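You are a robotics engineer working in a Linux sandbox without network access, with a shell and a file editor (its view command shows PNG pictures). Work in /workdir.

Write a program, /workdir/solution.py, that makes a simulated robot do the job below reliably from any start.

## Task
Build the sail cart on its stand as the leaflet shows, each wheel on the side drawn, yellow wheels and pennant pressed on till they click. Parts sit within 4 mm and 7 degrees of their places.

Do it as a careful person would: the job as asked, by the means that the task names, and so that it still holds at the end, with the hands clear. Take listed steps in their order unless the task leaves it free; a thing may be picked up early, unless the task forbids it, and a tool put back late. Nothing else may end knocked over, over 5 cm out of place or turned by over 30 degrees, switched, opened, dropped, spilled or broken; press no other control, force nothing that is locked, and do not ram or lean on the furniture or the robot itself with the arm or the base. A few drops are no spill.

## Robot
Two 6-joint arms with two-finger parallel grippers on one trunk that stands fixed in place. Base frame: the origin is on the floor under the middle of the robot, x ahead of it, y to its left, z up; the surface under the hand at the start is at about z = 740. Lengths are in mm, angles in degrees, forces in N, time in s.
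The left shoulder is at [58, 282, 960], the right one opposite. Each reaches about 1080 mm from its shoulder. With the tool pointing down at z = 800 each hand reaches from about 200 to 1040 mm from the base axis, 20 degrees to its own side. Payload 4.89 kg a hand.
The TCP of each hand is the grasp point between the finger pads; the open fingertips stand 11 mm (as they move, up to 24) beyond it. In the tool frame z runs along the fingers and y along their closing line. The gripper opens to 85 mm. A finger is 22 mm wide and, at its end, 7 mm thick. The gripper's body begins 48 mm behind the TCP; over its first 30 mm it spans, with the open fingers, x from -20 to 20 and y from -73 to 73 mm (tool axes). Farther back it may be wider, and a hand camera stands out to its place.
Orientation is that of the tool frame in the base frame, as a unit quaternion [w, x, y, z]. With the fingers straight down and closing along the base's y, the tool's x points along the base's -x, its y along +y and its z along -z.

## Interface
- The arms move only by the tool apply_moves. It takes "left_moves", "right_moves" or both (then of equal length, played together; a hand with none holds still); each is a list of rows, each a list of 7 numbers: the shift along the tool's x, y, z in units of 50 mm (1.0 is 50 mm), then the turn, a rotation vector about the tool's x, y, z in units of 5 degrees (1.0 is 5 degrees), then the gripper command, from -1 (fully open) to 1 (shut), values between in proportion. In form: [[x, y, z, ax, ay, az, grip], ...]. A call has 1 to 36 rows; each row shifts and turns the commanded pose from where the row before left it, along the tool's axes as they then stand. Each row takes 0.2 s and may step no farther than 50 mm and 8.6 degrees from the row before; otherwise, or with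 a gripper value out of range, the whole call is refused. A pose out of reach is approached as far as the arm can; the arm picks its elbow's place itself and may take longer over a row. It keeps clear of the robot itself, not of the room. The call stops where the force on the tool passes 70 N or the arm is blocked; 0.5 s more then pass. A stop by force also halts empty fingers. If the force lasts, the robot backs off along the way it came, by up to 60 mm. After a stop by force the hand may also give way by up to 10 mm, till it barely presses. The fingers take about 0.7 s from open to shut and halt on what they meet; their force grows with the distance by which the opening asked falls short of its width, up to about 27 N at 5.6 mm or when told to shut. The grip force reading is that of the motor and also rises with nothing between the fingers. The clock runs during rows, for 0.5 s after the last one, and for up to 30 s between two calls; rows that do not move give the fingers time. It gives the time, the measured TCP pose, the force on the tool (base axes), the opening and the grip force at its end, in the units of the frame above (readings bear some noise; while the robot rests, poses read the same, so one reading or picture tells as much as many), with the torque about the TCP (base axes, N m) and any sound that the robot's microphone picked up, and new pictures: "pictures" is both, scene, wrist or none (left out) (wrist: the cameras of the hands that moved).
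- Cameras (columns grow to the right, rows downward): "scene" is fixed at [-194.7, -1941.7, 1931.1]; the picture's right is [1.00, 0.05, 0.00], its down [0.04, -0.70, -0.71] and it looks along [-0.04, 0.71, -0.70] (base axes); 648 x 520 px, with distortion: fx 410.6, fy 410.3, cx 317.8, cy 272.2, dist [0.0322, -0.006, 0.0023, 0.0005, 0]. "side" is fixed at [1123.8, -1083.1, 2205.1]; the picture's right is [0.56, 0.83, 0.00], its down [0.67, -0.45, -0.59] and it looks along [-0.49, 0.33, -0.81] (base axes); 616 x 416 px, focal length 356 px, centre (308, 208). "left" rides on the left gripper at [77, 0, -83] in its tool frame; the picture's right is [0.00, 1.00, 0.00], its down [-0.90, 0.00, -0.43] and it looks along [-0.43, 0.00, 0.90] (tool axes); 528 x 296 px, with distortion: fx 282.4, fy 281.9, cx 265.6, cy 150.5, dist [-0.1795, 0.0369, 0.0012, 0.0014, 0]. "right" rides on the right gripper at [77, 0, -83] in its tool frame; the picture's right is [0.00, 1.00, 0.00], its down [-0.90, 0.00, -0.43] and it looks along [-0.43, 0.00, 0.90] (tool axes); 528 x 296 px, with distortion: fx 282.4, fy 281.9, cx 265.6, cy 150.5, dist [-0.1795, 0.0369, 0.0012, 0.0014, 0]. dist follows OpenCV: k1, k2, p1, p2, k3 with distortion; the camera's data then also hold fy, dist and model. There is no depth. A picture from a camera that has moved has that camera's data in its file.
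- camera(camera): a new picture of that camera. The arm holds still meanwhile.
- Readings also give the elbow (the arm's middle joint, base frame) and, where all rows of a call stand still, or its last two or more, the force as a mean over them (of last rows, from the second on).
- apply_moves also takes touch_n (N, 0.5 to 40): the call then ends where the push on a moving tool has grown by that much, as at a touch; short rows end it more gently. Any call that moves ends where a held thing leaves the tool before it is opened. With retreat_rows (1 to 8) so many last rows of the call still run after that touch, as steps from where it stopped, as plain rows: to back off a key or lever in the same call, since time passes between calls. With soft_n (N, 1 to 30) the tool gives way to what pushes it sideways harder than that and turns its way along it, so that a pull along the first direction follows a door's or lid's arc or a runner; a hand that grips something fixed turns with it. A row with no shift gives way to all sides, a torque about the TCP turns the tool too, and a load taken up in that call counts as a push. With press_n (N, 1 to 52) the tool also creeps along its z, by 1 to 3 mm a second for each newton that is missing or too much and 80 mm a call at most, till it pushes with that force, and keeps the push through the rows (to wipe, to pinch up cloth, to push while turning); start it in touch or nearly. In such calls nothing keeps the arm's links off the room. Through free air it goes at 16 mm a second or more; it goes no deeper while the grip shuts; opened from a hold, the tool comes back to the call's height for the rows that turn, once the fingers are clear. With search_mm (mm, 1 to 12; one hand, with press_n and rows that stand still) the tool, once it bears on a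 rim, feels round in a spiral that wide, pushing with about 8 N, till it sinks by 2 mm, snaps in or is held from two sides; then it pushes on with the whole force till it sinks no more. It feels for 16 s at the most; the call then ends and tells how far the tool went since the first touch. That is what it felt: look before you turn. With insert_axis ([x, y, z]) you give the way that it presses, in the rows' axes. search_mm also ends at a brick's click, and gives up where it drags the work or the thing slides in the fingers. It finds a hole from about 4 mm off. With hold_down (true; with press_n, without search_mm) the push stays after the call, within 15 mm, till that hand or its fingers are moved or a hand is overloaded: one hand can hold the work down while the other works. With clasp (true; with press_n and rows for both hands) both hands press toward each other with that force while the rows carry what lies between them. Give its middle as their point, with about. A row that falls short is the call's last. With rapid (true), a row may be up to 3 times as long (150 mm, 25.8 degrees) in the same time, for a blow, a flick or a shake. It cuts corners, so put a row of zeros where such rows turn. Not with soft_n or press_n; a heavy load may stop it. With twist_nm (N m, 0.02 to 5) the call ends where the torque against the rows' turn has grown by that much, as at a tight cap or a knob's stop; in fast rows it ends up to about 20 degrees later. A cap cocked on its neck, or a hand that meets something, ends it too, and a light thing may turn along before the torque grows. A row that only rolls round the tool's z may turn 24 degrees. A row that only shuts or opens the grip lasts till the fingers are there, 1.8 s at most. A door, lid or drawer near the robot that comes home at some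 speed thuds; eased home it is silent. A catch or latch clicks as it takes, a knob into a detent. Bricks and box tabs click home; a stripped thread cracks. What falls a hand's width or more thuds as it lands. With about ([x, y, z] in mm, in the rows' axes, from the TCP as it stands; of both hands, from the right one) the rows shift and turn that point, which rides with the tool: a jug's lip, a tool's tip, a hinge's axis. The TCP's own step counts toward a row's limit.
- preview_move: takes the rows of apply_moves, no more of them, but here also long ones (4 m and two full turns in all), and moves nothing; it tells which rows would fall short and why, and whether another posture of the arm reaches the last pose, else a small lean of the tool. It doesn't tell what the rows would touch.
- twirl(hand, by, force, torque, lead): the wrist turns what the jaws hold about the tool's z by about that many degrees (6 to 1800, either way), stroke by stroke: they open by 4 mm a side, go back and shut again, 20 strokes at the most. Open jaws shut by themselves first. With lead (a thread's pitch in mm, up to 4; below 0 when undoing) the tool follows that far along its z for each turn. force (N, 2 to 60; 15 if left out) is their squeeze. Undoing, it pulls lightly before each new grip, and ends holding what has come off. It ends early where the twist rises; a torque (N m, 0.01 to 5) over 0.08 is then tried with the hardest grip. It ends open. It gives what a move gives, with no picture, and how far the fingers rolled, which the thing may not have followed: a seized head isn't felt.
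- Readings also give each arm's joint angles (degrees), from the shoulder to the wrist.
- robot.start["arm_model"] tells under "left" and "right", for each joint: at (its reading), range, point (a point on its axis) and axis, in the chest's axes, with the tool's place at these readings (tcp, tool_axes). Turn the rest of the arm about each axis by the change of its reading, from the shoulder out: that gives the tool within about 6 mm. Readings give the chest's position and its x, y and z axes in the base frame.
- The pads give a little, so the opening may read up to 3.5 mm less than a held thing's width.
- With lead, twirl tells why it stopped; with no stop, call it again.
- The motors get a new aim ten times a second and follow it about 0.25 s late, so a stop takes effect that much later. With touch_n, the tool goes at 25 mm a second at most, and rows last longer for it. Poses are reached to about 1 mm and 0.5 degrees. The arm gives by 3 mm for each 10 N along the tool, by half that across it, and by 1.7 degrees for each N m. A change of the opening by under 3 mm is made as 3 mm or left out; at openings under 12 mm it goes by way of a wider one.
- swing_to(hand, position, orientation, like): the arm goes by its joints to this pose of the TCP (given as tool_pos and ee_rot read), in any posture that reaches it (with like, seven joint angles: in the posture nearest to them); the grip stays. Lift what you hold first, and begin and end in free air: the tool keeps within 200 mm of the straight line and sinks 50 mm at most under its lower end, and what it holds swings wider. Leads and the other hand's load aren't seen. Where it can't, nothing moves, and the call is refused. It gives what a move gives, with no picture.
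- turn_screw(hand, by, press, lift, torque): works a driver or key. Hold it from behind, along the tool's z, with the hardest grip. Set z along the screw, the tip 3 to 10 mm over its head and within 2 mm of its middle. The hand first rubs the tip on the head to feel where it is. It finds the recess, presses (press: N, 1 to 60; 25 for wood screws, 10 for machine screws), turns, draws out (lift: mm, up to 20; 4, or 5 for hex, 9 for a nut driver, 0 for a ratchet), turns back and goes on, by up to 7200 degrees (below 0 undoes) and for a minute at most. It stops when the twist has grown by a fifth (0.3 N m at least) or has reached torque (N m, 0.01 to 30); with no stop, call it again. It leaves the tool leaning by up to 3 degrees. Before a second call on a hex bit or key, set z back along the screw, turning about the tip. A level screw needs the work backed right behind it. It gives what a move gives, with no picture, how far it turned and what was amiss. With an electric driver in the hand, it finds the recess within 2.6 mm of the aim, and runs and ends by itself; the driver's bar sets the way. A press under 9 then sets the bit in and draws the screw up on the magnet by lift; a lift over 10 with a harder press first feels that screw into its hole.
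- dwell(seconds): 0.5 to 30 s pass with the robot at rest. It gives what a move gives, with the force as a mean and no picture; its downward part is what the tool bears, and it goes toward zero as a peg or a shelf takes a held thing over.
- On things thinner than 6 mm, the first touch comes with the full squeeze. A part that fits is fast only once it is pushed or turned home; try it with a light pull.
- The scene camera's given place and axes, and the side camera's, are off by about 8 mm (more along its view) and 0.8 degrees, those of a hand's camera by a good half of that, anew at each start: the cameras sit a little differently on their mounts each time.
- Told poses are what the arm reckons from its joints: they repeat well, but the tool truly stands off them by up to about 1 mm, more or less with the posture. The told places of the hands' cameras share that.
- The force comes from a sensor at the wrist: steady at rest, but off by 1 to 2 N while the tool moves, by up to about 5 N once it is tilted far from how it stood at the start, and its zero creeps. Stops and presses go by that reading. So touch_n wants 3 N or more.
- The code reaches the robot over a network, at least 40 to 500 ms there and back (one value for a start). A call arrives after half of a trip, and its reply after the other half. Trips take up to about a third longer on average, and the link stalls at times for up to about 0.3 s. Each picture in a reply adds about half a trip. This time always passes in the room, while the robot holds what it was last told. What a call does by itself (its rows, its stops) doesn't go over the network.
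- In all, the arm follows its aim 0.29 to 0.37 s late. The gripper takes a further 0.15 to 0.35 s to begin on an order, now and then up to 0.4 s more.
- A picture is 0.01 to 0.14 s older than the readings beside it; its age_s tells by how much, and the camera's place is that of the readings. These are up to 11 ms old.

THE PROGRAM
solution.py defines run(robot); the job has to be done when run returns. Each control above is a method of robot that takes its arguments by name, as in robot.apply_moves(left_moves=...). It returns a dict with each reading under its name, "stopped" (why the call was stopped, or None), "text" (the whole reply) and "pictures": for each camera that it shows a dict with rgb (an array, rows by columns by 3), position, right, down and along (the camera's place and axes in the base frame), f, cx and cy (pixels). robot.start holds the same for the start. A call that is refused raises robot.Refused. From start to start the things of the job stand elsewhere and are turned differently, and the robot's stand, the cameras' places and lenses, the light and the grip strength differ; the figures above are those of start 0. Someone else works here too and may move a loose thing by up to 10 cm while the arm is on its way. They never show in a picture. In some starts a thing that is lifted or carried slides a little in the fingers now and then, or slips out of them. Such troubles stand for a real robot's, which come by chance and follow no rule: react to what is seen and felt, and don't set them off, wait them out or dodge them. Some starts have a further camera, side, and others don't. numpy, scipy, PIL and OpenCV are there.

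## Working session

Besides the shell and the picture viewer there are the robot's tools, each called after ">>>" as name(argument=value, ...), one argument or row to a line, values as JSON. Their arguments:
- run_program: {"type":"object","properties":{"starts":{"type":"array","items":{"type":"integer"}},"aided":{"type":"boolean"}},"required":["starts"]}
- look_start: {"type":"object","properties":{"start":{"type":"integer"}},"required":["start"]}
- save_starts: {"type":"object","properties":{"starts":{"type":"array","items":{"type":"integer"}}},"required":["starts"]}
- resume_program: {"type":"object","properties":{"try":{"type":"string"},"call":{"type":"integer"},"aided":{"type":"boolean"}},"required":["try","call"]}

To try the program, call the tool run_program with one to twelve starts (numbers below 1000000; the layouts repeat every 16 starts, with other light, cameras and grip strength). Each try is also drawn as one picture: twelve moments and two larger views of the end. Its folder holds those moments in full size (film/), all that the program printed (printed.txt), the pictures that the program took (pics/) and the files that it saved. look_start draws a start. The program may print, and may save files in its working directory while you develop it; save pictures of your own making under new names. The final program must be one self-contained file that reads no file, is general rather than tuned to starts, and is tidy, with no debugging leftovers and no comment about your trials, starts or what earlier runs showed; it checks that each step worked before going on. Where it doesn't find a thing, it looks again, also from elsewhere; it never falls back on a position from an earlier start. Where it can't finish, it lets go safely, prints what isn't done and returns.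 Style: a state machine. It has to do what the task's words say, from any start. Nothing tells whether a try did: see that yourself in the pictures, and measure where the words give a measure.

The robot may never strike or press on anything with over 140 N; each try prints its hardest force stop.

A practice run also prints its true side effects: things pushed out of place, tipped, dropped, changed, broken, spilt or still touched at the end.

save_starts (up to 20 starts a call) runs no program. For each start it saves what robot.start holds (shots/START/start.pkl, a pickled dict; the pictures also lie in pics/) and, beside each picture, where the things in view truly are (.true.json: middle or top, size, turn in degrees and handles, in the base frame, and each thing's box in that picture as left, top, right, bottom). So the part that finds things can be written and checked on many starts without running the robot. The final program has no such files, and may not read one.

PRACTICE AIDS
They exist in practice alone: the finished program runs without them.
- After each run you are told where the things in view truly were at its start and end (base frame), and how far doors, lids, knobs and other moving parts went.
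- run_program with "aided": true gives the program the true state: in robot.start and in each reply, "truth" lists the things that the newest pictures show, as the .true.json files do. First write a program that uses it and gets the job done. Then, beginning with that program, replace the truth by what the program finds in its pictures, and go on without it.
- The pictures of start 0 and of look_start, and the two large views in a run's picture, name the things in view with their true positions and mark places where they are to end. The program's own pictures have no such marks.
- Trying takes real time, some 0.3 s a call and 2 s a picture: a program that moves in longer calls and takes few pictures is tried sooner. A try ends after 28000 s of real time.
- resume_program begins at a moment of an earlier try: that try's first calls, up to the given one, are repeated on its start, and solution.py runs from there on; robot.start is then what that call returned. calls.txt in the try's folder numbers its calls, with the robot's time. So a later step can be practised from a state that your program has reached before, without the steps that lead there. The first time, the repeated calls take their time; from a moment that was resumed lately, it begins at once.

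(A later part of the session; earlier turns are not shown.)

>>> run_program(
  starts=[30,34,27,32,36,37,38,39,40,41,43,44],
)

```text
start 30: the program ran to its end; ended at 1989 s after 1076 calls; force stops 0; side effects: none; picture: runs/017_start30/film.png
truly, at the start (base frame, mm): wheel axle middle [593.0, 265.0, 803.0], turned -162.0 degrees; axle bead middle [545.0, 344.0, 746.0], turned -128.0 degrees; wheel axle middle [560.0, 49.0, 803.0], turned -15.0 degrees; axle bead middle [758.0, 536.0, 746.0], turned 1.0 degrees; cart mast middle [825.0, -95.0, 840.0], turned -90.0 degrees; striped sail middle [796.0, -215.0, 811.0], turned 180.0 degrees; cart seat middle [694.0, -96.0, 774.0], turned -111.0 degrees; cart nose middle [578.0, -171.0, 764.0], turned -101.0 degrees; cart wheel middle [844.0, 209.0, 757.0], turned -144.0 degrees; cart wheel middle [698.0, 502.0, 757.0], turned 44.0 degrees; mast pennant middle [846.0, -249.0, 756.0], turned 100.0 degrees; cart chassis middle [725.0, 95.0, 793.0], turned -90.0 degrees; sail cart board middle [725.0, 95.0, 766.0], turned -90.0 degrees
truly, at the end (base frame, mm): wheel axle middle [724.0, 154.0, 780.0], turned -90.0 degrees; wheel axle middle [723.0, 34.0, 780.0], turned 90.0 degrees; cart mast middle [725.0, 76.0, 878.0], turned -90.0 degrees; striped sail middle [725.0, 77.0, 897.0], turned -90.0 degrees; cart seat middle [726.0, 147.0, 813.0], turned -90.0 degrees; cart nose middle [725.0, 17.0, 803.0], turned -90.0 degrees; cart wheel middle [771.0, 34.0, 780.0], turned 90.0 degrees; cart wheel middle [772.0, 154.0, 780.0], turned -90.0 degrees; mast pennant middle [725.0, 63.0, 968.0], turned -91.0 degrees
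truly, parts that move: brown mailer front wall turns from 90 (shut) to 0 (open) degrees: 0 at the start, 0 to 0 on the way, 0 at the end; brown mailer right front ear turns from 90 (shut) to 0 (open) degrees: -0 at the start, -0 to -0 on the way, -0 at the end; brown mailer left front ear turns from 90 (shut) to 0 (open) degrees: -0 at the start, -0 to -0 on the way, -0 at the end
carry: the bead left the fingers
carry: the pennant left the fingers

start 34: the program ran to its end; ended at 1407 s after 753 calls; force stops 0; side effects: none; picture: runs/017_start34/film.png
truly, at the start (base frame, mm): wheel axle middle [780.0, 286.0, 803.0], turned 49.0 degrees; axle bead middle [952.0, 405.0, 746.0], turned 89.0 degrees; wheel axle middle [582.0, 229.0, 797.0], turned -124.0 degrees; axle bead middle [900.0, 284.0, 757.0], turned -22.0 degrees; cart mast middle [875.0, -145.0, 840.0], turned -90.0 degrees; striped sail middle [846.0, -265.0, 811.0], turned 180.0 degrees; cart seat middle [614.0, -373.0, 774.0], turned 56.0 degrees; cart nose middle [626.0, -251.0, 764.0], turned -33.0 degrees; cart wheel middle [654.0, 396.0, 757.0], turned 168.0 degrees; cart wheel middle [599.0, 118.0, 756.0], turned 152.0 degrees; mast pennant middle [795.0, -184.0, 756.0], turned 23.0 degrees; cart chassis middle [775.0, 45.0, 793.0], turned -90.0 degrees
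truly, at the end (base frame, mm): wheel axle middle [773.0, -17.0, 780.0], turned -90.0 degrees; axle bead middle [810.0, 103.0, 780.0], turned 90.0 degrees; wheel axle middle [774.0, 103.0, 780.0], turned -90.0 degrees; cart mast middle [775.0, 25.0, 878.0], turned -90.0 degrees; striped sail middle [775.0, 26.0, 897.0], turned -90.0 degrees; cart seat middle [775.0, 96.0, 813.0], turned -90.0 degrees; cart nose middle [775.0, -34.0, 803.0], turned -90.0 degrees; cart wheel middle [823.0, 103.0, 780.0], turned -90.0 degrees; cart wheel middle [822.0, -17.0, 780.0], turned -90.0 degrees

start 27: the program ran to its end; ended at 1470 s after 770 calls; force stops 0; side effects: none; picture: runs/017_start27/film.png
truly, at the start (base frame, mm): wheel axle middle [685.0, 330.0, 803.0], turned 16.0 degrees; axle bead middle [699.0, 249.0, 757.0], turned 3.0 degrees; wheel axle middle [592.0, 61.0, 803.0], turned 115.0 degrees; axle bead middle [591.0, 207.0, 757.0], turned 171.0 degrees; cart mast middle [825.0, -195.0, 840.0], turned -90.0 degrees; striped sail middle [796.0, -315.0, 811.0], turned 180.0 degrees; cart seat middle [592.0, -37.0, 774.0], turned 29.0 degrees; cart nose middle [567.0, -375.0, 764.0], turned -143.0 degrees; cart wheel middle [884.0, 328.0, 757.0], turned 132.0 degrees; cart wheel middle [842.0, -122.0, 757.0], turned 166.0 degrees; mast pennant middle [700.0, -340.0, 756.0], turned -136.0 degrees; cart chassis middle [725.0, -5.0, 793.0], turned -90.0 degrees; sail cart board middle [725.0, -5.0, 766.0], turned -90.0 degrees
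truly, at the end (base frame, mm): wheel axle middle [723.0, -64.0, 780.0], turned 89.0 degrees; axle bead middle [759.0, -65.0, 780.0], turned 89.0 degrees; wheel axle middle [724.0, 56.0, 780.0], turned 89.0 degrees; axle bead middle [760.0, 55.0, 780.0], turned -91.0 degrees; cart mast middle [725.0, -22.0, 878.0], turned -91.0 degrees; striped sail middle [725.0, -22.0, 897.0], turned -92.0 degrees; cart seat middle [725.0, 48.0, 813.0], turned -90.0 degrees; cart nose middle [724.0, -81.0, 803.0], turned -90.0 degrees; cart wheel middle [773.0, 55.0, 780.0], turned 89.0 degrees; cart wheel middle [771.0, -65.0, 780.0], turned 89.0 degrees; mast pennant middle [725.0, -35.0, 968.0], turned -90.0 degrees

start 32: the program ran to its end; ended at 1589 s after 822 calls; force stops 0; side effects: none; picture: runs/017_start32/film.png
truly, at the start (base frame, mm): wheel axle middle [691.0, 325.0, 803.0], turned 178.0 degrees; axle bead middle [607.0, 310.0, 757.0], turned 48.0 degrees; wheel axle middle [752.0, 489.0, 797.0], turned -69.0 degrees; axle bead middle [593.0, 107.0, 757.0], turned -43.0 degrees; cart mast middle [825.0, -145.0, 840.0], turned -90.0 degrees; striped sail middle [796.0, -265.0, 811.0], turned 180.0 degrees; cart seat middle [712.0, -350.0, 774.0], turned 173.0 degrees; cart nose middle [671.0, -256.0, 764.0], turned -117.0 degrees; cart wheel middle [815.0, 271.0, 757.0], turned 93.0 degrees; cart wheel middle [641.0, 431.0, 757.0], turned -169.0 degrees; mast pennant middle [570.0, -236.0, 756.0], turned -94.0 degrees; cart chassis middle [725.0, 45.0, 793.0], turned -90.0 degrees
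truly, at the end (base frame, mm): wheel axle middle [723.0, -14.0, 780.0], turned -91.0 degrees; axle bead middle [758.0, -15.0, 780.0], turned 89.0 degrees; wheel axle middle [724.0, 106.0, 780.0], turned -91.0 degrees; axle bead middle [761.0, 105.0, 780.0], turned -91.0 degrees; cart mast middle [725.0, 28.0, 878.0], turned 180.0 degrees; striped sail middle [725.0, 29.0, 897.0], turned -90.0 degrees; cart seat middle [726.0, 99.0, 813.0], turned -90.0 degrees; cart nose middle [724.0, -31.0, 803.0], turned -89.0 degrees; cart wheel middle [771.0, -15.0, 780.0], turned 89.0 degrees; cart wheel middle [773.0, 105.0, 780.0], turned 89.0 degrees; mast pennant middle [725.0, 15.0, 968.0], turned -90.0 degrees
carry: the axle left the fingers
carry: the mast left the fingers

start 36: the program ran to its end; ended at 1639 s after 797 calls; force stops 0; side effects: none; picture: runs/017_start36/film.png
truly, at the start (base frame, mm): wheel axle middle [765.0, 349.0, 803.0], turned 53.0 degrees; axle bead middle [770.0, 418.0, 757.0], turned 18.0 degrees; wheel axle middle [489.0, 78.0, 803.0], turned 99.0 degrees; axle bead middle [485.0, 292.0, 757.0], turned 104.0 degrees; cart mast middle [725.0, -95.0, 840.0], turned -90.0 degrees; striped sail middle [696.0, -215.0, 811.0], turned 180.0 degrees; cart seat middle [737.0, -35.0, 774.0], turned -139.0 degrees; cart nose middle [632.0, -216.0, 764.0], turned 92.0 degrees; cart wheel middle [661.0, 222.0, 757.0], turned -86.0 degrees; cart wheel middle [754.0, 98.0, 757.0], turned 120.0 degrees; mast pennant middle [759.0, -242.0, 756.0], turned 98.0 degrees; cart chassis middle [625.0, 95.0, 793.0], turned -90.0 degrees; sail cart board middle [625.0, 95.0, 766.0], turned -90.0 degrees
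truly, at the end (base frame, mm): wheel axle middle [624.0, 154.0, 780.0], turned 90.0 degrees; axle bead middle [660.0, 154.0, 780.0], turned -90.0 degrees; wheel axle middle [622.0, 34.0, 780.0], turned 90.0 degrees; axle bead middle [658.0, 33.0, 780.0], turned 90.0 degrees; cart mast middle [625.0, 76.0, 878.0], turned -91.0 degrees; striped sail middle [624.0, 77.0, 897.0], turned -91.0 degrees; cart seat middle [625.0, 146.0, 813.0], turned -90.0 degrees; cart nose middle [624.0, 17.0, 803.0], turned -90.0 degrees; cart wheel middle [671.0, 33.0, 780.0], turned -90.0 degrees; cart wheel middle [672.0, 154.0, 780.0], turned 90.0 degrees; mast pennant middle [625.0, 63.0, 968.0], turned -90.0 degrees

start 37: the program ran to its end; ended at 1973 s after 879 calls; force stops 0; side effects: none; picture: runs/017_start37/film.png
truly, at the start (base frame, mm): wheel axle middle [532.0, 322.0, 797.0], turned -117.0 degrees; axle bead middle [888.0, 275.0, 757.0], turned 99.0 degrees; wheel axle middle [772.0, 237.0, 803.0], turned 123.0 degrees; axle bead middle [690.0, 218.0, 757.0], turned 64.0 degrees; cart mast middle [825.0, -145.0, 840.0], turned -90.0 degrees; striped sail middle [796.0, -265.0, 811.0], turned 180.0 degrees; cart seat middle [559.0, 21.0, 774.0], turned -34.0 degrees; cart nose middle [844.0, -265.0, 764.0], turned 88.0 degrees; cart wheel middle [831.0, 29.0, 757.0], turned -173.0 degrees; cart wheel middle [863.0, 407.0, 757.0], turned 73.0 degrees; mast pennant middle [606.0, -310.0, 756.0], turned -34.0 degrees; cart chassis middle [725.0, 45.0, 793.0], turned -90.0 degrees; sail cart board middle [725.0, 45.0, 766.0], turned -90.0 degrees
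truly, at the end (base frame, mm): wheel axle middle [724.0, 104.0, 780.0], turned 90.0 degrees; axle bead middle [760.0, 104.0, 780.0], turned -90.0 degrees; wheel axle middle [723.0, -16.0, 780.0], turned -90.0 degrees; cart mast middle [725.0, 26.0, 878.0], turned -91.0 degrees; striped sail middle [725.0, 27.0, 897.0], turned -91.0 degrees; cart seat middle [725.0, 97.0, 813.0], turned -90.0 degrees; cart nose middle [725.0, -33.0, 803.0], turned -90.0 degrees; cart wheel middle [772.0, -16.0, 780.0], turned 90.0 degrees; cart wheel middle [773.0, 104.0, 780.0], turned 90.0 degrees; mast pennant middle [725.0, 14.0, 968.0], turned -90.0 degrees
truly, parts that move: brown mailer front wall turns from 90 (shut) to 0 (open) degrees: 0 at the start, 0 to 0 on the way, 0 at the end
carry: the nose left the fingers
insert: the mast does not go in

start 38: the program ran to its end; ended at 1570 s after 756 calls; force stops 0; side effects: none; picture: runs/017_start38/film.png
truly, at the start (base frame, mm): wheel axle middle [596.0, 480.0, 803.0], turned -91.0 degrees; axle bead middle [804.0, 429.0, 757.0], turned 141.0 degrees; wheel axle middle [723.0, 256.0, 803.0], turned -156.0 degrees; axle bead middle [691.0, 425.0, 757.0], turned 148.0 degrees; cart mast middle [825.0, -95.0, 840.0], turned -90.0 degrees; striped sail middle [796.0, -215.0, 811.0], turned 180.0 degrees; cart seat middle [747.0, -104.0, 774.0], turned 151.0 degrees; cart nose middle [597.0, -229.0, 764.0], turned -53.0 degrees; cart wheel middle [882.0, 410.0, 757.0], turned -45.0 degrees; cart wheel middle [563.0, 159.0, 757.0], turned -166.0 degrees; mast pennant middle [852.0, -162.0, 756.0], turned -9.0 degrees; cart chassis middle [725.0, 95.0, 793.0], turned -90.0 degrees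; sail cart board middle [725.0, 95.0, 766.0], turned -90.0 degrees
truly, at the end (base frame, mm): wheel axle middle [723.0, 156.0, 780.0], turned -90.0 degrees; axle bead middle [760.0, 156.0, 780.0], turned 90.0 degrees; wheel axle middle [723.0, 36.0, 780.0], turned -90.0 degrees; axle bead middle [759.0, 36.0, 780.0], turned 90.0 degrees; cart mast middle [725.0, 78.0, 878.0], turned -90.0 degrees; striped sail middle [724.0, 80.0, 897.0], turned -90.0 degrees; cart seat middle [725.0, 149.0, 813.0], turned -90.0 degrees; cart nose middle [725.0, 19.0, 803.0], turned -91.0 degrees; cart wheel middle [772.0, 156.0, 780.0], turned 90.0 degrees; cart wheel middle [772.0, 36.0, 780.0], turned -90.0 degrees; mast pennant middle [725.0, 66.0, 968.0], turned -90.0 degrees
truly, parts that move: brown mailer front wall turns from 90 (shut) to 0 (open) degrees: 0 at the start, 0 to 0 on the way, 0 at the end; brown mailer left front ear turns from 90 (shut) to 0 (open) degrees: -0 at the start, -0 to -0 on the way, -0 at the end; brown mailer right front ear turns from 90 (shut) to 0 (open) degrees: -0 at the start, -0 to -0 on the way, -0 at the end

start 39: the program ran to its end; ended at 1796 s after 798 calls; force stops 0; side effects: none; picture: runs/017_start39/film.png
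truly, at the start (base frame, mm): wheel axle middle [763.0, 116.0, 803.0], turned 35.0 degrees; axle bead middle [734.0, 444.0, 746.0], turned -149.0 degrees; wheel axle middle [548.0, 8.0, 803.0], turned 38.0 degrees; axle bead middle [595.0, 250.0, 757.0], turned -79.0 degrees; cart mast middle [775.0, -195.0, 840.0], turned -90.0 degrees; striped sail middle [746.0, -315.0, 811.0], turned 180.0 degrees; cart seat middle [512.0, -351.0, 774.0], turned -17.0 degrees; cart nose middle [563.0, -263.0, 765.0], turned -29.0 degrees; cart wheel middle [607.0, 372.0, 757.0], turned -105.0 degrees; cart wheel middle [531.0, 334.0, 757.0], turned 14.0 degrees; mast pennant middle [672.0, -277.0, 756.0], turned 41.0 degrees; cart chassis middle [675.0, -5.0, 793.0], turned -90.0 degrees; sail cart board middle [675.0, -5.0, 766.0], turned -90.0 degrees
truly, at the end (base frame, mm): wheel axle middle [673.0, 55.0, 780.0], turned -90.0 degrees; axle bead middle [710.0, 54.0, 780.0], turned -90.0 degrees; wheel axle middle [673.0, -65.0, 780.0], turned -90.0 degrees; axle bead middle [709.0, -66.0, 780.0], turned 90.0 degrees; cart mast middle [675.0, -24.0, 878.0], turned -91.0 degrees; striped sail middle [675.0, -23.0, 897.0], turned -91.0 degrees; cart seat middle [675.0, 47.0, 813.0], turned -92.0 degrees; cart nose middle [675.0, -83.0, 803.0], turned -91.0 degrees; cart wheel middle [722.0, 54.0, 780.0], turned 90.0 degrees; cart wheel middle [722.0, -66.0, 780.0], turned 90.0 degrees; mast pennant middle [675.0, -36.0, 968.0], turned -90.0 degrees
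insert: the axle sticks on its way in
insert: the axle sticks on its way in
insert: the axle sticks on its way in

start 40: the program ran to its end; ended at 1713 s after 810 calls; force stops 0; side effects: none; picture: runs/017_start40/film.png
truly, at the start (base frame, mm): wheel axle middle [531.0, 265.0, 803.0], turned -46.0 degrees; axle bead middle [612.0, 270.0, 757.0], turned 128.0 degrees; wheel axle middle [642.0, 328.0, 803.0], turned -19.0 degrees; axle bead middle [694.0, 108.0, 757.0], turned -64.0 degrees; cart mast middle [775.0, -195.0, 840.0], turned -90.0 degrees; striped sail middle [746.0, -315.0, 811.0], turned 180.0 degrees; cart seat middle [793.0, -63.0, 774.0], turned -91.0 degrees; cart nose middle [812.0, -289.0, 764.0], turned 64.0 degrees; cart wheel middle [751.0, 11.0, 757.0], turned 25.0 degrees; cart wheel middle [754.0, 411.0, 757.0], turned -35.0 degrees; mast pennant middle [786.0, -375.0, 756.0], turned -28.0 degrees; cart chassis middle [675.0, -5.0, 793.0], turned -90.0 degrees; sail cart board middle [675.0, -5.0, 766.0], turned -90.0 degrees
truly, at the end (base frame, mm): wheel axle middle [673.0, 53.0, 780.0], turned 90.0 degrees; axle bead middle [709.0, 53.0, 780.0], turned 90.0 degrees; wheel axle middle [673.0, -67.0, 780.0], turned 90.0 degrees; axle bead middle [709.0, -67.0, 780.0], turned -90.0 degrees; cart mast middle [675.0, -25.0, 878.0], turned -90.0 degrees; striped sail middle [675.0, -24.0, 897.0], turned -90.0 degrees; cart seat middle [675.0, 46.0, 813.0], turned -90.0 degrees; cart nose middle [675.0, -84.0, 803.0], turned -90.0 degrees; cart wheel middle [722.0, 53.0, 780.0], turned 90.0 degrees; cart wheel middle [721.0, -67.0, 780.0], turned 90.0 degrees; mast pennant middle [675.0, -38.0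, 968.0], turned -90.0 degrees

start 41: the program ran to its end; ended at 1628 s after 893 calls; force stops 0; side effects: none; picture: runs/017_start41/film.png
truly, at the start (base frame, mm): wheel axle middle [531.0, 134.0, 797.0], turned -87.0 degrees; axle bead middle [869.0, 167.0, 757.0], turned -94.0 degrees; wheel axle middle [614.0, -9.0, 803.0], turned 37.0 degrees; axle bead middle [836.0, 231.0, 757.0], turned -179.0 degrees; cart mast middle [825.0, -95.0, 840.0], turned -90.0 degrees; striped sail middle [796.0, -215.0, 811.0], turned 180.0 degrees; cart seat middle [829.0, 105.0, 774.0], turned 93.0 degrees; cart nose middle [671.0, -201.0, 765.0], turned -152.0 degrees; cart wheel middle [653.0, 480.0, 757.0], turned 45.0 degrees; cart wheel middle [755.0, 291.0, 757.0], turned 157.0 degrees; mast pennant middle [867.0, -244.0, 756.0], turned 91.0 degrees; cart chassis middle [725.0, 95.0, 793.0], turned -90.0 degrees; sail cart board middle [725.0, 95.0, 766.0], turned -90.0 degrees
truly, at the end (base frame, mm): wheel axle middle [723.0, 155.0, 780.0], turned 90.0 degrees; axle bead middle [759.0, 155.0, 780.0], turned -90.0 degrees; wheel axle middle [723.0, 35.0, 780.0], turned 90.0 degrees; cart mast middle [725.0, 77.0, 878.0], turned -90.0 degrees; striped sail middle [724.0, 78.0, 897.0], turned -90.0 degrees; cart seat middle [725.0, 148.0, 813.0], turned -90.0 degrees; cart nose middle [725.0, 18.0, 803.0], turned -90.0 degrees; cart wheel middle [772.0, 155.0, 780.0], turned 90.0 degrees; cart wheel middle [772.0, 35.0, 780.0], turned -90.0 degrees; mast pennant middle [725.0, 64.0, 968.0], turned -89.0 degrees
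carry: the axle left the fingers
carry: the yellow wheel left the fingers
insert: the mast does not go in
carry: the pennant left the fingers

start 43: the program ran to its end; ended at 1648 s after 754 calls; force stops 0; side effects: none; picture: runs/017_start43/film.png
truly, at the start (base frame, mm): wheel axle middle [685.0, 330.0, 803.0], turned 16.0 degrees; axle bead middle [699.0, 249.0, 757.0], turned 3.0 degrees; wheel axle middle [592.0, 61.0, 803.0], turned 115.0 degrees; axle bead middle [591.0, 207.0, 757.0], turned 171.0 degrees; cart mast middle [825.0, -195.0, 840.0], turned -90.0 degrees; striped sail middle [796.0, -315.0, 811.0], turned 180.0 degrees; cart seat middle [592.0, -37.0, 774.0], turned 29.0 degrees; cart nose middle [567.0, -375.0, 764.0], turned -143.0 degrees; cart wheel middle [884.0, 328.0, 757.0], turned 132.0 degrees; cart wheel middle [842.0, -122.0, 757.0], turned 166.0 degrees; mast pennant middle [700.0, -340.0, 756.0], turned -136.0 degrees; cart chassis middle [725.0, -5.0, 793.0], turned -90.0 degrees
truly, at the end (base frame, mm): wheel axle middle [723.0, -65.0, 780.0], turned 89.0 degrees; wheel axle middle [724.0, 55.0, 780.0], turned -91.0 degrees; axle bead middle [761.0, 54.0, 780.0], turned 89.0 degrees; cart mast middle [725.0, -23.0, 878.0], turned -90.0 degrees; striped sail middle [725.0, -23.0, 897.0], turned -90.0 degrees; cart seat middle [726.0, 47.0, 813.0], turned -90.0 degrees; cart nose middle [724.0, -83.0, 803.0], turned -91.0 degrees; cart wheel middle [773.0, 54.0, 780.0], turned 89.0 degrees; cart wheel middle [772.0, -66.0, 780.0], turned 89.0 degrees; mast pennant middle [725.0, -36.0, 968.0], turned -91.0 degrees

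start 44: the program ran to its end; ended at 1430 s after 708 calls; force stops 0; side effects: none; picture: runs/017_start44/film.png
truly, at the start (base frame, mm): wheel axle middle [697.0, 192.0, 803.0], turned -174.0 degrees; axle bead middle [731.0, 444.0, 757.0], turned -26.0 degrees; wheel axle middle [545.0, 167.0, 803.0], turned -60.0 degrees; axle bead middle [742.0, 405.0, 757.0], turned 36.0 degrees; cart mast middle [775.0, -145.0, 840.0], turned -90.0 degrees; striped sail middle [746.0, -265.0, 811.0], turned 180.0 degrees; cart seat middle [571.0, -109.0, 775.0], turned -73.0 degrees; cart nose middle [542.0, -319.0, 764.0], turned 177.0 degrees; cart wheel middle [540.0, 321.0, 757.0], turned -150.0 degrees; cart wheel middle [816.0, 196.0, 757.0], turned 178.0 degrees; mast pennant middle [813.0, -222.0, 756.0], turned -119.0 degrees; cart chassis middle [675.0, 45.0, 793.0], turned -90.0 degrees; sail cart board middle [675.0, 45.0, 766.0], turned -90.0 degrees
truly, at the end (base frame, mm): wheel axle middle [673.0, -15.0, 780.0], turned 90.0 degrees; axle bead middle [709.0, 104.0, 780.0], turned -90.0 degrees; wheel axle middle [673.0, 105.0, 780.0], turned 90.0 degrees; axle bead middle [709.0, -16.0, 780.0], turned 90.0 degrees; cart mast middle [675.0, 27.0, 878.0], turned -90.0 degrees; striped sail middle [675.0, 28.0, 897.0], turned -90.0 degrees; cart seat middle [675.0, 97.0, 813.0], turned -90.0 degrees; cart nose middle [674.0, -32.0, 803.0], turned -90.0 degrees; cart wheel middle [722.0, 104.0, 780.0], turned 90.0 degrees; cart wheel middle [722.0, -16.0, 780.0], turned 90.0 degrees; mast pennant middle [675.0, 14.0, 968.0], turned -90.0 degrees
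```

```bash
cd /workdir; cp -r src bak/src_017; cat sm.sh lg.sh; for s in 34 30 39 37 41; do echo == $s; sh sm.sh 017_start$s; done
```

```text
#!/bin/sh
# sh sm.sh RUN : one line per part attempt: states, troubles, sounds
awk '{n=substr($1,2)+0} /STATE/{s=$5; p=$NF; sub(/.*#/,"",p); if (s=="choose") printf "\n[%d]", n; else printf " %s", (p!=last? "#" p ":" : "") substr(s,1,4); if (s!="choose") last=p} /TROUBLE|BUG/{$1=$2=$3=$4=""; printf " <%d %s>", n, substr($0,5,60)} /TEXT/{ if ($0 ~ /heard/) {sub(/.*heard: /,""); printf " (%s)", substr($0,1,12)} else if ($0 ~ /short|blocked/) printf " (!%d)", n} END{print " w" $3}' runs/$1/log.txt
#!/bin/sh
# sh lg.sh RUN [from-call [to-call]] : brief log ; V=1 shows the moves too
f=runs/$1/log.txt
f=$f; awk -v a=${2:-0} -v b=${3:-99999} '{n=substr($1,2)+0; if ($0 !~ /^\[/ || (n>=a && n<=b)) print}' $f | if [ -z "$V" ]; then grep -v "  mv\|\] pic \|way_to_view [a-z]* [0-9]\|route [a-z]* [0-9]\|recognise"; else grep -v "way_to_view [a-z]* [0-9]\|route [a-z]* [0-9]"; fi | sed 's/ t[0-9]* w[0-9]*\]/]/; s/; the commanded pose now.*//' | tr -s ' ' | cut -c1-${W:-200}
== 34
 #None:surv
[60] #0:insp plan pick carr hand carr alig inse rele chec
[121] #4:insp plan pick set_
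[143] #1:insp plan pick carr hand carr alig inse rele chec
[206] #2:insp plan pick carr hand carr alig inse rele chec
[278] #3:insp plan pick carr alig carr alig inse rele chec
[341] #4:insp plan pick carr hand carr alig inse (snap) rele chec
[416] #5:insp plan pick carr hand carr alig inse (snap) rele chec revi cent revi
[505] #6:insp plan pick carr alig inse rele chec
[552] #7:insp plan pick carr alig inse rele chec
[595] #8:insp plan pick carr alig inse rele chec
[638] #9:insp plan pick carr alig inse rele chec
[681] #10:insp plan pick carr hand carr alig inse (snap) rele chec revi
[751] fini ww1935]
== 30
 #None:surv
[61] #3:sear
[236] #0:insp plan pick carr hand carr alig inse rele chec
[295] #1:insp plan pick carr hand carr alig carr alig inse rele chec
[366] #2:insp plan pick carr alig inse rele chec
[417] #3:sear
[555] insp plan pick set_
[575] insp plan pick carr <592 the bead left the fingers> reco
[592] sear
[605] insp plan pick carr alig inse rele chec
[652] #4:insp plan pick carr hand carr alig inse (snap) rele chec
[722] #5:insp plan pick carr hand carr alig inse (snap) rele chec revi
[799] #6:insp plan pick carr alig inse rele chec
[842] #7:insp plan pick carr alig inse rele chec
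[887] #8:insp plan pick carr alig inse rele chec
[931] #9:insp plan pick carr alig inse rele chec
[974] #10:insp plan pick carr <991 the pennant left the fingers> reco
[991] sear
[1004] insp plan pick carr hand carr alig inse (snap) rele chec revi
[1074] fini ww2427]
== 39
 #None:surv
[60] #0:insp plan pick carr hand carr alig inse <112 the axle sticks on its way in> reco carr alig inse <131 the axle sticks on its way in> reco carr alig inse <154 the axle sticks on its way in> reco set_
[161] insp
[169] sear
[184] insp plan pick carr hand carr alig inse rele chec
[245] #1:insp plan pick carr alig inse rele chec
[287] #2:insp plan pick carr hand carr alig inse rele chec
[351] #3:insp plan pick carr alig inse rele chec
[402] #4:insp plan pick carr hand carr alig inse (snap) rele chec
[471] #5:insp plan pick carr hand carr alig inse (snap) rele chec revi cent revi
[559] #6:insp plan pick carr alig inse rele chec
[601] #7:insp plan pick carr alig inse rele chec
[644] #8:insp plan pick carr alig inse rele chec
[687] #9:insp plan pick carr alig inse rele chec
[728] #10:insp plan pick carr hand carr alig inse (snap) rele chec revi
[796] fini ww2241]
== 37
 #None:surv
[61] #6:insp plan pick set_
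[81] #0:insp plan pick carr hand carr alig inse rele chec
[143] #1:insp plan pick carr hand carr alig inse rele chec
[207] #4:insp plan pick set_
[229] #2:insp plan pick carr hand carr alig inse rele chec
[298] #3:insp plan pick carr hand carr alig inse rele chec
[371] #4:insp plan pick carr hand carr alig inse (snap) rele chec
[446] #5:insp plan pick carr hand carr alig inse (snap) rele chec revi
[526] #6:insp plan pick carr alig inse rele chec
[568] #7:insp plan pick carr hand carr <605 the nose left the fingers> reco
[605] sear
[618] insp plan pick carr hand carr hand carr alig inse rele chec
[703] #8:insp plan pick carr alig inse <743 the mast does not go in> reco carr alig inse rele chec
[772] #9:insp plan pick carr alig inse rele chec
[811] #10:insp plan pick carr hand carr alig inse (snap) rele chec revi
[877] fini ww2391]
== 41
 #None:surv
[61] #0:insp plan pick carr hand carr <97 the axle left the fingers> reco
[98] sear
[113] insp plan pick carr hand carr alig inse rele chec
[172] #1:insp plan pick carr hand carr alig inse rele chec
[234] #2:insp plan pick carr hand carr alig inse rele chec
[306] #3:insp plan pick carr hand carr alig inse rele chec
[378] #4:insp plan pick carr <397 the yellow wheel left the fingers> reco
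[398] sear
[411] insp plan pick carr hand carr alig carr alig inse (snap) rele chec
[495] #6:insp plan pick set_
[518] #5:insp plan pick carr hand carr alig inse (snap) rele chec revi cent revi
[606] #6:insp plan pick carr alig inse rele chec
[646] #7:insp plan pick carr alig inse rele chec
[689] #8:insp plan pick carr alig inse <725 the mast does not go in> reco carr alig inse rele chec
[750] #9:insp plan pick carr alig inse rele chec
[791] #10:insp plan pick carr <809 the pennant left the fingers> reco
[809] sear
[822] insp plan pick carr hand carr alig inse (snap) rele chec revi
[891] fini ww2199]
```

View /workdir/runs/017_start34/film.png

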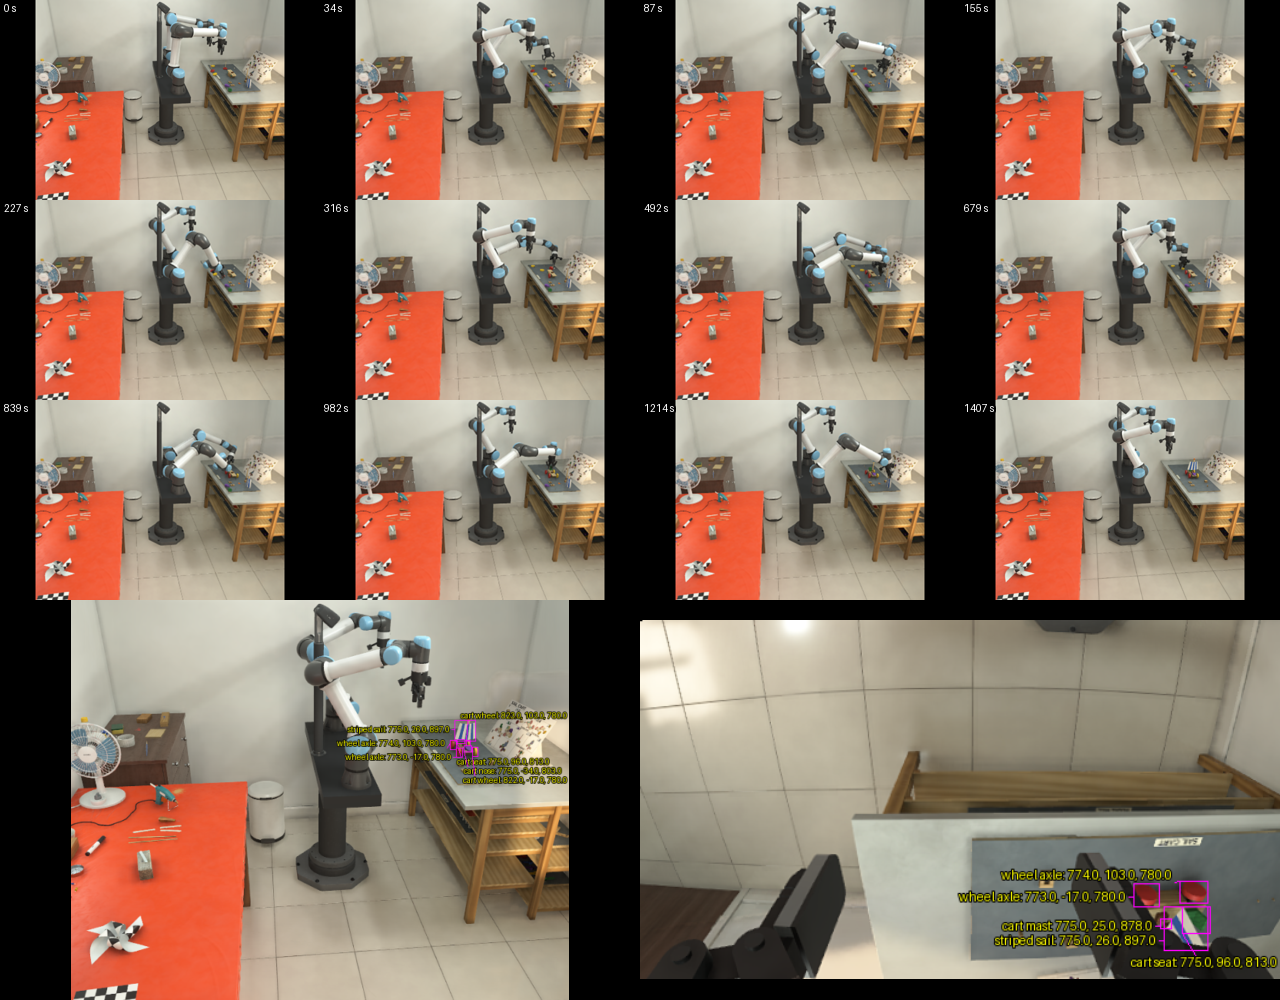

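```bash
cd /workdir; W=220 sh lg.sh 017_start34 735 760; ls runs/017_start34/pics | tail -5; python3 - <<'EOF'
import cv2,glob,numpy as np
fs=sorted(glob.glob('/workdir/runs/017_start34/pics/*.png'))[-4:]
ims=[cv2.imread(f)[::-1,::-1] for f in fs]
cv2.imwrite('/workdir/v/a.png',np.vstack([np.hstack(ims[:2]),np.hstack(ims[2:])]))
EOF
```

```text
[735] short 9.4
[736] short 2.8
[737] short 1.7
[741] TEXT heard: snap
[742] STATE release pennant#10
[742] short 0.4
[744] STATE check pennant#10
[748] relocate sail 0.75 [775.2 24.2 836.6] z[ 0. -0. 1.] x[-0. -1. -0.] (1.7s)
[748] moved [0.6 0.14 0.02] [ 0.03 0.16 -0.11] [138, 139]
[748] relocate pennant 0.80 [775.5 24.4 958.6] z[ 0. -0. 1.] x[-0.01 -1. -0. ] (0.8s)
[748] moved [1.02 0.33 0.14] [ 0.22 0.61 -0.37] [138, 139]
[748] measure True [-0.36 0.04 0.67 -0.08 -0.06 -0.4 ] cart [ 1.01 0.3 -0.06 0.14 0.04 -0.28] base [ 1.28 -0.15 -0.52 -0.29 0.03 0.18]
[748] short 0.7
[748] STATE review pennant#10
[751] creep 1.7
[751] STATE choose pennant#10
[751] STATE finish pennant#10
804_left.png
807_left.json
807_left.png
810_left.json
810_left.png
```

View /workdir/v/a.png

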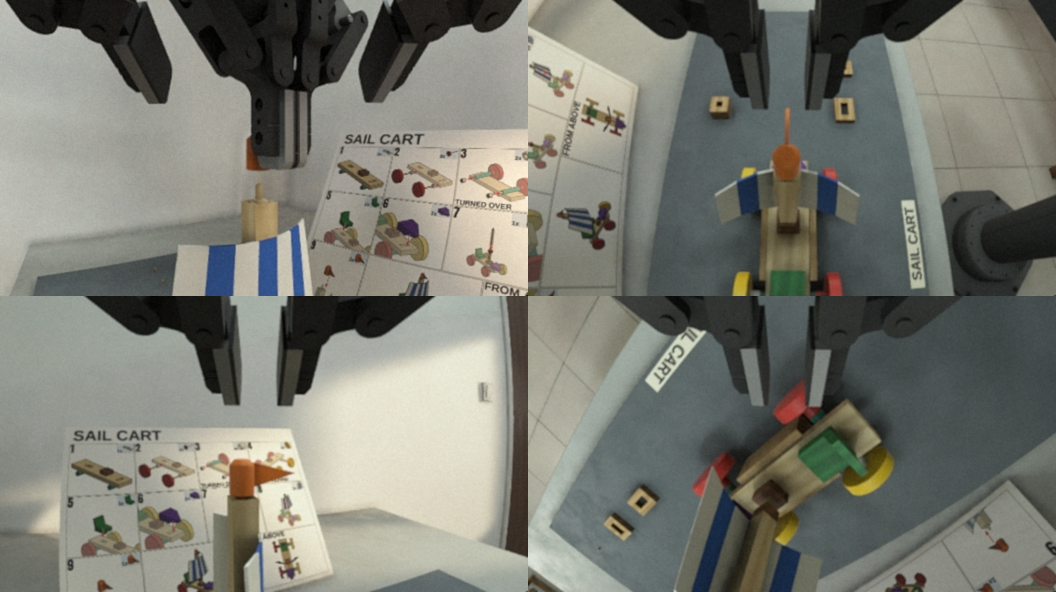

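```bash
cd /workdir; V=1 W=220 sh lg.sh 017_start39 95 184 | grep -v "relocate\|pic "
```

```text
[95] mv r 17 [532.5 -67.62 790.21] err [ 0.06 -0.11 0.99] 0.3 F [ 0.3 1. -0.6] op 51.5
[95] STATE align axle#0
[96] mv l 1 [ 340. 400.22 1199.79] err [ 0.1 0.16 -0.1 ] 0.1 F [-0.2 0. -0.3] op 85.2
[99] mv l 16 [645.9 -11.18 841.39] err [ 0.29 0.73 -0.98] 0.2 F [-2. -0.5 1.4] op 85.2
[102] mv l 29 [632.8 -0.78 829.59] err [-0.05 0.33 -0.45] 0.1 F [-1.5 -0.5 0.8] op 85.2
[103] creep 0.2
[103] moved [ 0.23 0.23 -0.31] [-0.04 -0.22 0.04] [27, 28, 29]
[103] measure True [ 0.5 -2.24 -87.63 -0.81 -0.2 -0. ] cart [ 0.21 0.21 -0.15 0.29 -0.14 -0.16]
[103] STATE insert axle#0
[105] mv l 19 [ 339.9 398.92 1200.59] err [-0.1 -1.08 0.59] 0.4 F [-0.1 -0.3 -0.5] op 85.2
[106] mv r 2 [532.6 -68.02 788.21] err [ 0.17 -0.8 0.17] 0.2 F [ 1. 0.7 -0.5] op 51.5
[107] mv r 2 [536.6 -67.52 788.31] err [ 0.27 -0.27 0.26] 0.3 F [ 0.4 0.8 -0.3] op 51.5
[108] mv r 2 [537.5 -67.22 788.31] err [-0.03 0.03 0.25] 0.4 F [ 0. 0.6 -0.8] op 51.5
[109] mv r 2 [538.4 -67.32 788.21] err [-0.33 -0.06 0.14] 0.3 F [ 0.3 0.3 -1. ] op 51.5
[110] mv r 2 [540.7 -67.02 788.11] err [0.77 0.24 0.04] 0.3 F [ 0.3 0.8 -1.1] op 51.5
[110] short 79.2
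[111] mv r 6 {'touch_n': 3.5} [546.5 -67.12 788.21] err [-0.03 0.04 0.09] 0.1 F [-0.1 0.7 -0.6] op 51.5
[111] short 73.4
[112] mv r 19 {'touch_n': 6} [579.6 -68.02 788.51] err [-40.64 -0.59 0.01] 0.2 F [-1.3 0.7 -0.9] op 51.5
[112] TEXT stopped in row 11 (right hand): the force on the tool changed by as much as was asked
[112] short 40.3
[112] TROUBLE the axle sticks on its way in
[112] STATE recover axle#0
[113] mv r 7 [532.7 -66.02 787.91] err [ 0.27 1.2 -0.13] 0.3 F [ 0.6 0.8 -1.4] op 51.5
[113] STATE carry axle#0
[113] plan_carry axle ('r (0, 9, 0) w52 z[-0.6 0.4 0.7] c0.7 lean47', None) (0.1s)
[115] mv r 3 [532.7 -67.12 788.11] err [0.27 0.08 0.07] 0.2 F [ 1.3 1.1 -1.5] op 51.5
[115] STATE align axle#0
[118] mv l 17 [614. -25.38 845.19] err [-0.35 0.71 -0.94] 0.3 F [-1.7 -1.5 0.9] op 85.2
[121] mv l 26 [596. -24.88 833.79] err [-0.09 0.45 -0.22] 0.3 F [-1.1 -1.1 0.5] op 85.2
[122] creep 0.5
[122] moved [ 0.05 0.03 -0.15] [-0.01 -0.36 0.01] [30, 31, 32]
[122] measure True [ 0.7 0.02 -87.07 -0.08 -0.64 0. ] cart [ 0.53 0.44 -0.03 0.15 0.03 -0.67]
[122] STATE insert axle#0
[124] mv l 28 [ 338.1 398.72 1200.09] err [-1.9 -1.28 0.09] 0.4 F [-0.3 -0.3 -0.3] op 85.2
[125] mv r 2 [531.5 -66.22 788.01] err [-0.54 0.08 -0.21] 0.2 F [ 1. 1. -1.4] op 51.5
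[126] mv r 2 [536.3 -66.12 788.11] err [ 0.36 0.23 -0.12] 0.2 F [ 0.9 1.4 -0.8] op 51.5
[127] mv r 2 [537.4 -66.12 788.11] err [ 0.26 0.25 -0.13] 0.2 F [ 1.2 1.1 -0.7] op 51.5
[128] mv r 2 [537.9 -66.12 788.01] err [-0.44 0.26 -0.23] 0.3 F [-0.4 1.2 -0.6] op 51.5
[129] mv r 2 [540. -66.42 788.11] err [ 0.46 -0.02 -0.13] 0.3 F [ 0.1 1.5 -0.9] op 51.5
[129] short 79.5
[130] mv r 6 {'touch_n': 3.5} [545.8 -66.42 788.51] err [-0.48 0.07 0.32] 0.2 F [ 0.6 1.3 -1.5] op 51.5
[130] short 73.7
[131] mv r 19 {'touch_n': 6} [579.5 -67.52 788.71] err [-40.8 -0.1 0.33] 0.1 F [-0.9 0.3 -0.7] op 51.5
[131] TEXT stopped in row 11 (right hand): the force on the tool changed by as much as was asked
[131] short 40.0
[131] TROUBLE the axle sticks on its way in
[131] STATE recover axle#0
[132] mv r 7 [532.1 -65.92 788.81] err [0.06 0.38 0.59] 0.3 F [ 0.6 1.1 -0.9] op 51.5
[132] STATE carry axle#0
[132] plan_carry axle ('r (0, 9, 0) w52 z[-0.6 0.4 0.7] c1.4 lean48', None) (0.0s)
[134] mv r 3 [532.1 -65.92 788.81] err [0.06 0.39 0.59] 0.4 F [ 0.6 1.3 -1. ] op 51.5
[134] STATE align axle#0
[137] mv l 17 [613.7 -26.48 846.99] err [-0.28 -0.39 0.85] 0.3 F [-1.3 -1.6 1. ] op 85.2
[140] mv l 29 [632.9 -19.78 847.39] err [ 0.28 -0.19 0.03] 0.1 F [-0.7 -0.1 0.5] op 85.2
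[141] creep 0.4
[141] moved [-0.46 -0.1 -0.15] [-0.02 -0.38 0.02] [33, 34, 35]
[141] measure True [ -0.19 -0.8 -87.61 -0.16 -0.41 0. ] cart [ 0.31 0.43 -0.03 0.25 0.01 -0.73]
[141] STATE insert axle#0
[143] mv l 19 [ 339.5 398.62 1200.19] err [-0.5 -1.38 0.19] 0.3 F [ 0. -0.4 0.1] op 85.2
[144] mv r 2 [532. -65.62 788.21] err [-0.27 0.48 0.21] 0.2 F [ 0.5 0.8 -1. ] op 51.5
[145] mv r 2 [536.3 -66.32 787.71] err [ 0.13 -0.17 -0.31] 0.2 F [ 0.2 0.7 -1. ] op 51.5
[146] mv r 2 [537.2 -66.02 787.51] err [-0.17 0.15 -0.52] 0.2 F [-0.2 1. -1.5] op 51.5
[147] mv r 2 [538.2 -66.12 788.41] err [-0.37 0.06 0.38] 0.3 F [-0.1 1.1 -2. ] op 51.5
[148] mv r 2 [539.9 -66.52 787.61] err [ 0.13 -0.32 -0.43] 0.3 F [ 0.9 1.4 -2. ] op 51.5
[149] mv r 2 [538.8 -66.82 787.71] err [ 0.23 -0.64 -0.32] 0.3 F [ 0.8 1.2 -1.1] op 51.5
[150] mv r 2 [539.6 -66.12 788.51] err [-0.17 0.08 0.47] 0.3 F [ 0.7 0.7 -1. ] op 51.5
[151] mv r 2 [538.7 -66.02 788.41] err [0.13 0.16 0.38] 0.3 F [ 0.7 0.4 -1.5] op 51.5
[152] mv r 2 [539.9 -66.02 788.21] err [0.13 0.18 0.17] 0.3 F [ 0.8 0.8 -1.3] op 51.5
[152] short 79.8
[153] mv r 7 {'touch_n': 3.5} [546.1 -66.12 788.11] err [-0.57 0.08 -0.04] 0.2 F [-0.1 0.3 -1.7] op 51.5
[153] short 73.6
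[154] mv r 19 {'touch_n': 6} [578.9 -67.02 787.61] err [-41.69 0.2 -0.86] 0.1 F [-0.8 0.8 -0.2] op 51.5
[154] TEXT stopped in row 10 (right hand): the force on the tool changed by as much as was asked
[154] short 40.8
[154] TROUBLE the axle sticks on its way in
[154] STATE recover axle#0
[155] mv r 7 [532.7 -66.42 788.51] err [ 0.43 -0.32 0.51] 0.2 F [ 1.5 1.6 -0.6] op 51.5
[155] STATE set_down axle#0
[155] parking axle [676.2 186.8 788.1] z[ 0.51 -0.13 -0.85] x[ 0.82 -0.22 0.52] (0.2s)
[157] mv r 21 [675.8 187.78 801.61] err [-0.44 1.02 -1.47] 0.3 F [ 1. -0.3 -0.3] op 51.5
[158] mv r 10 {'touch_n': 4} [676.1 187.98 787.61] err [-0.14 1.22 3.53] 0.3 F [ 0.7 -0.7 0.4] op 51.5
[158] TEXT stopped in row 10 (right hand): the force on the tool changed by as much as was asked
[159] mv r 2 [676.1 187.98 787.61] err [0. 0. 0.] 0.0 F [ 0.8 -0.8 -0.2] op 51.5
[160] mv r 1 [676.1 187.98 787.61] err [0. 0. 0.] 0.0 F [ 0.6 -1. -0.3] op 60.5
[161] mv r 6 [656.7 192.68 819.91] err [-0.21 -0.43 -0.1 ] 0.0 F [ 0.6 -0.4 -1.7] op 60.5
[161] STATE choose axle#0
[161] STATE inspect axle#0
[163] mv r 26 [ 338.5 -398.62 1199.71] err [-1.5 1.38 -0.29] 0.3 F [ 0.8 -1.5 -0.2] op 60.5
[165] mv l 14 [568.4 52.92 892.09] err [-0.48 -0.65 -0.53] 0.0 F [-1.3 -0.1 1.3] op 85.2
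[168] mv l 21 [500.6 -5.08 892.79] err [-0.19 -0.55 0.17] 0.1 F [ 0.1 -0.3 -0.5] op 85.2
[169] recognise axle 0.00 None (1.1s)
[169] moved [0. 0. 0.] [0. 0. 0.] [36, 37]
[169] STATE choose axle#0
[169] STATE search axle#0
[171] mv l 34 [441. 12.32 948.29] err [-0.16 0.27 0.79] 0.1 F [-0.2 -0.7 -0.6] op 85.2
[174] mv l 5 [561.5 12.32 948.09] err [0.34 0.39 0.59] 0.1 F [-0.6 -0.7 -0.2] op 85.2
[175] recognise axle 0.83 [619.5 -43.8 749.6] z[0. 0.01 1. ] x[ 1. -0.02 -0. ] (2.2s)
[177] mv l 27 [ 338.5 399.22 1199.09] err [-1.5 -0.78 -0.91] 0.3 F [ 0. -0.2 0.2] op 85.2
[178] mv r 1 [ 338.5 -398.52 1199.71] err [-0.75 0.79 -0.15] 0.1 F [ 1. 0.1 -0.1] op 85.2
[180] mv r 15 [ 667.8 -110.12 839.11] err [-0.35 0.41 0.03] 0.2 F [ 0.3 0.2 -1.5] op 85.2
[183] mv r 23 [598.3 -11.52 876.91] err [ 0.28 -0.08 0.56] 0.5 F [ 1.5 -1.8 -0.3] op 85.2
[184] moved [0.04 0.67 1. ] [ 0.79 0.02 -0. ] [40, 41]
[184] STATE choose axle#0
[184] STATE inspect axle#0
```

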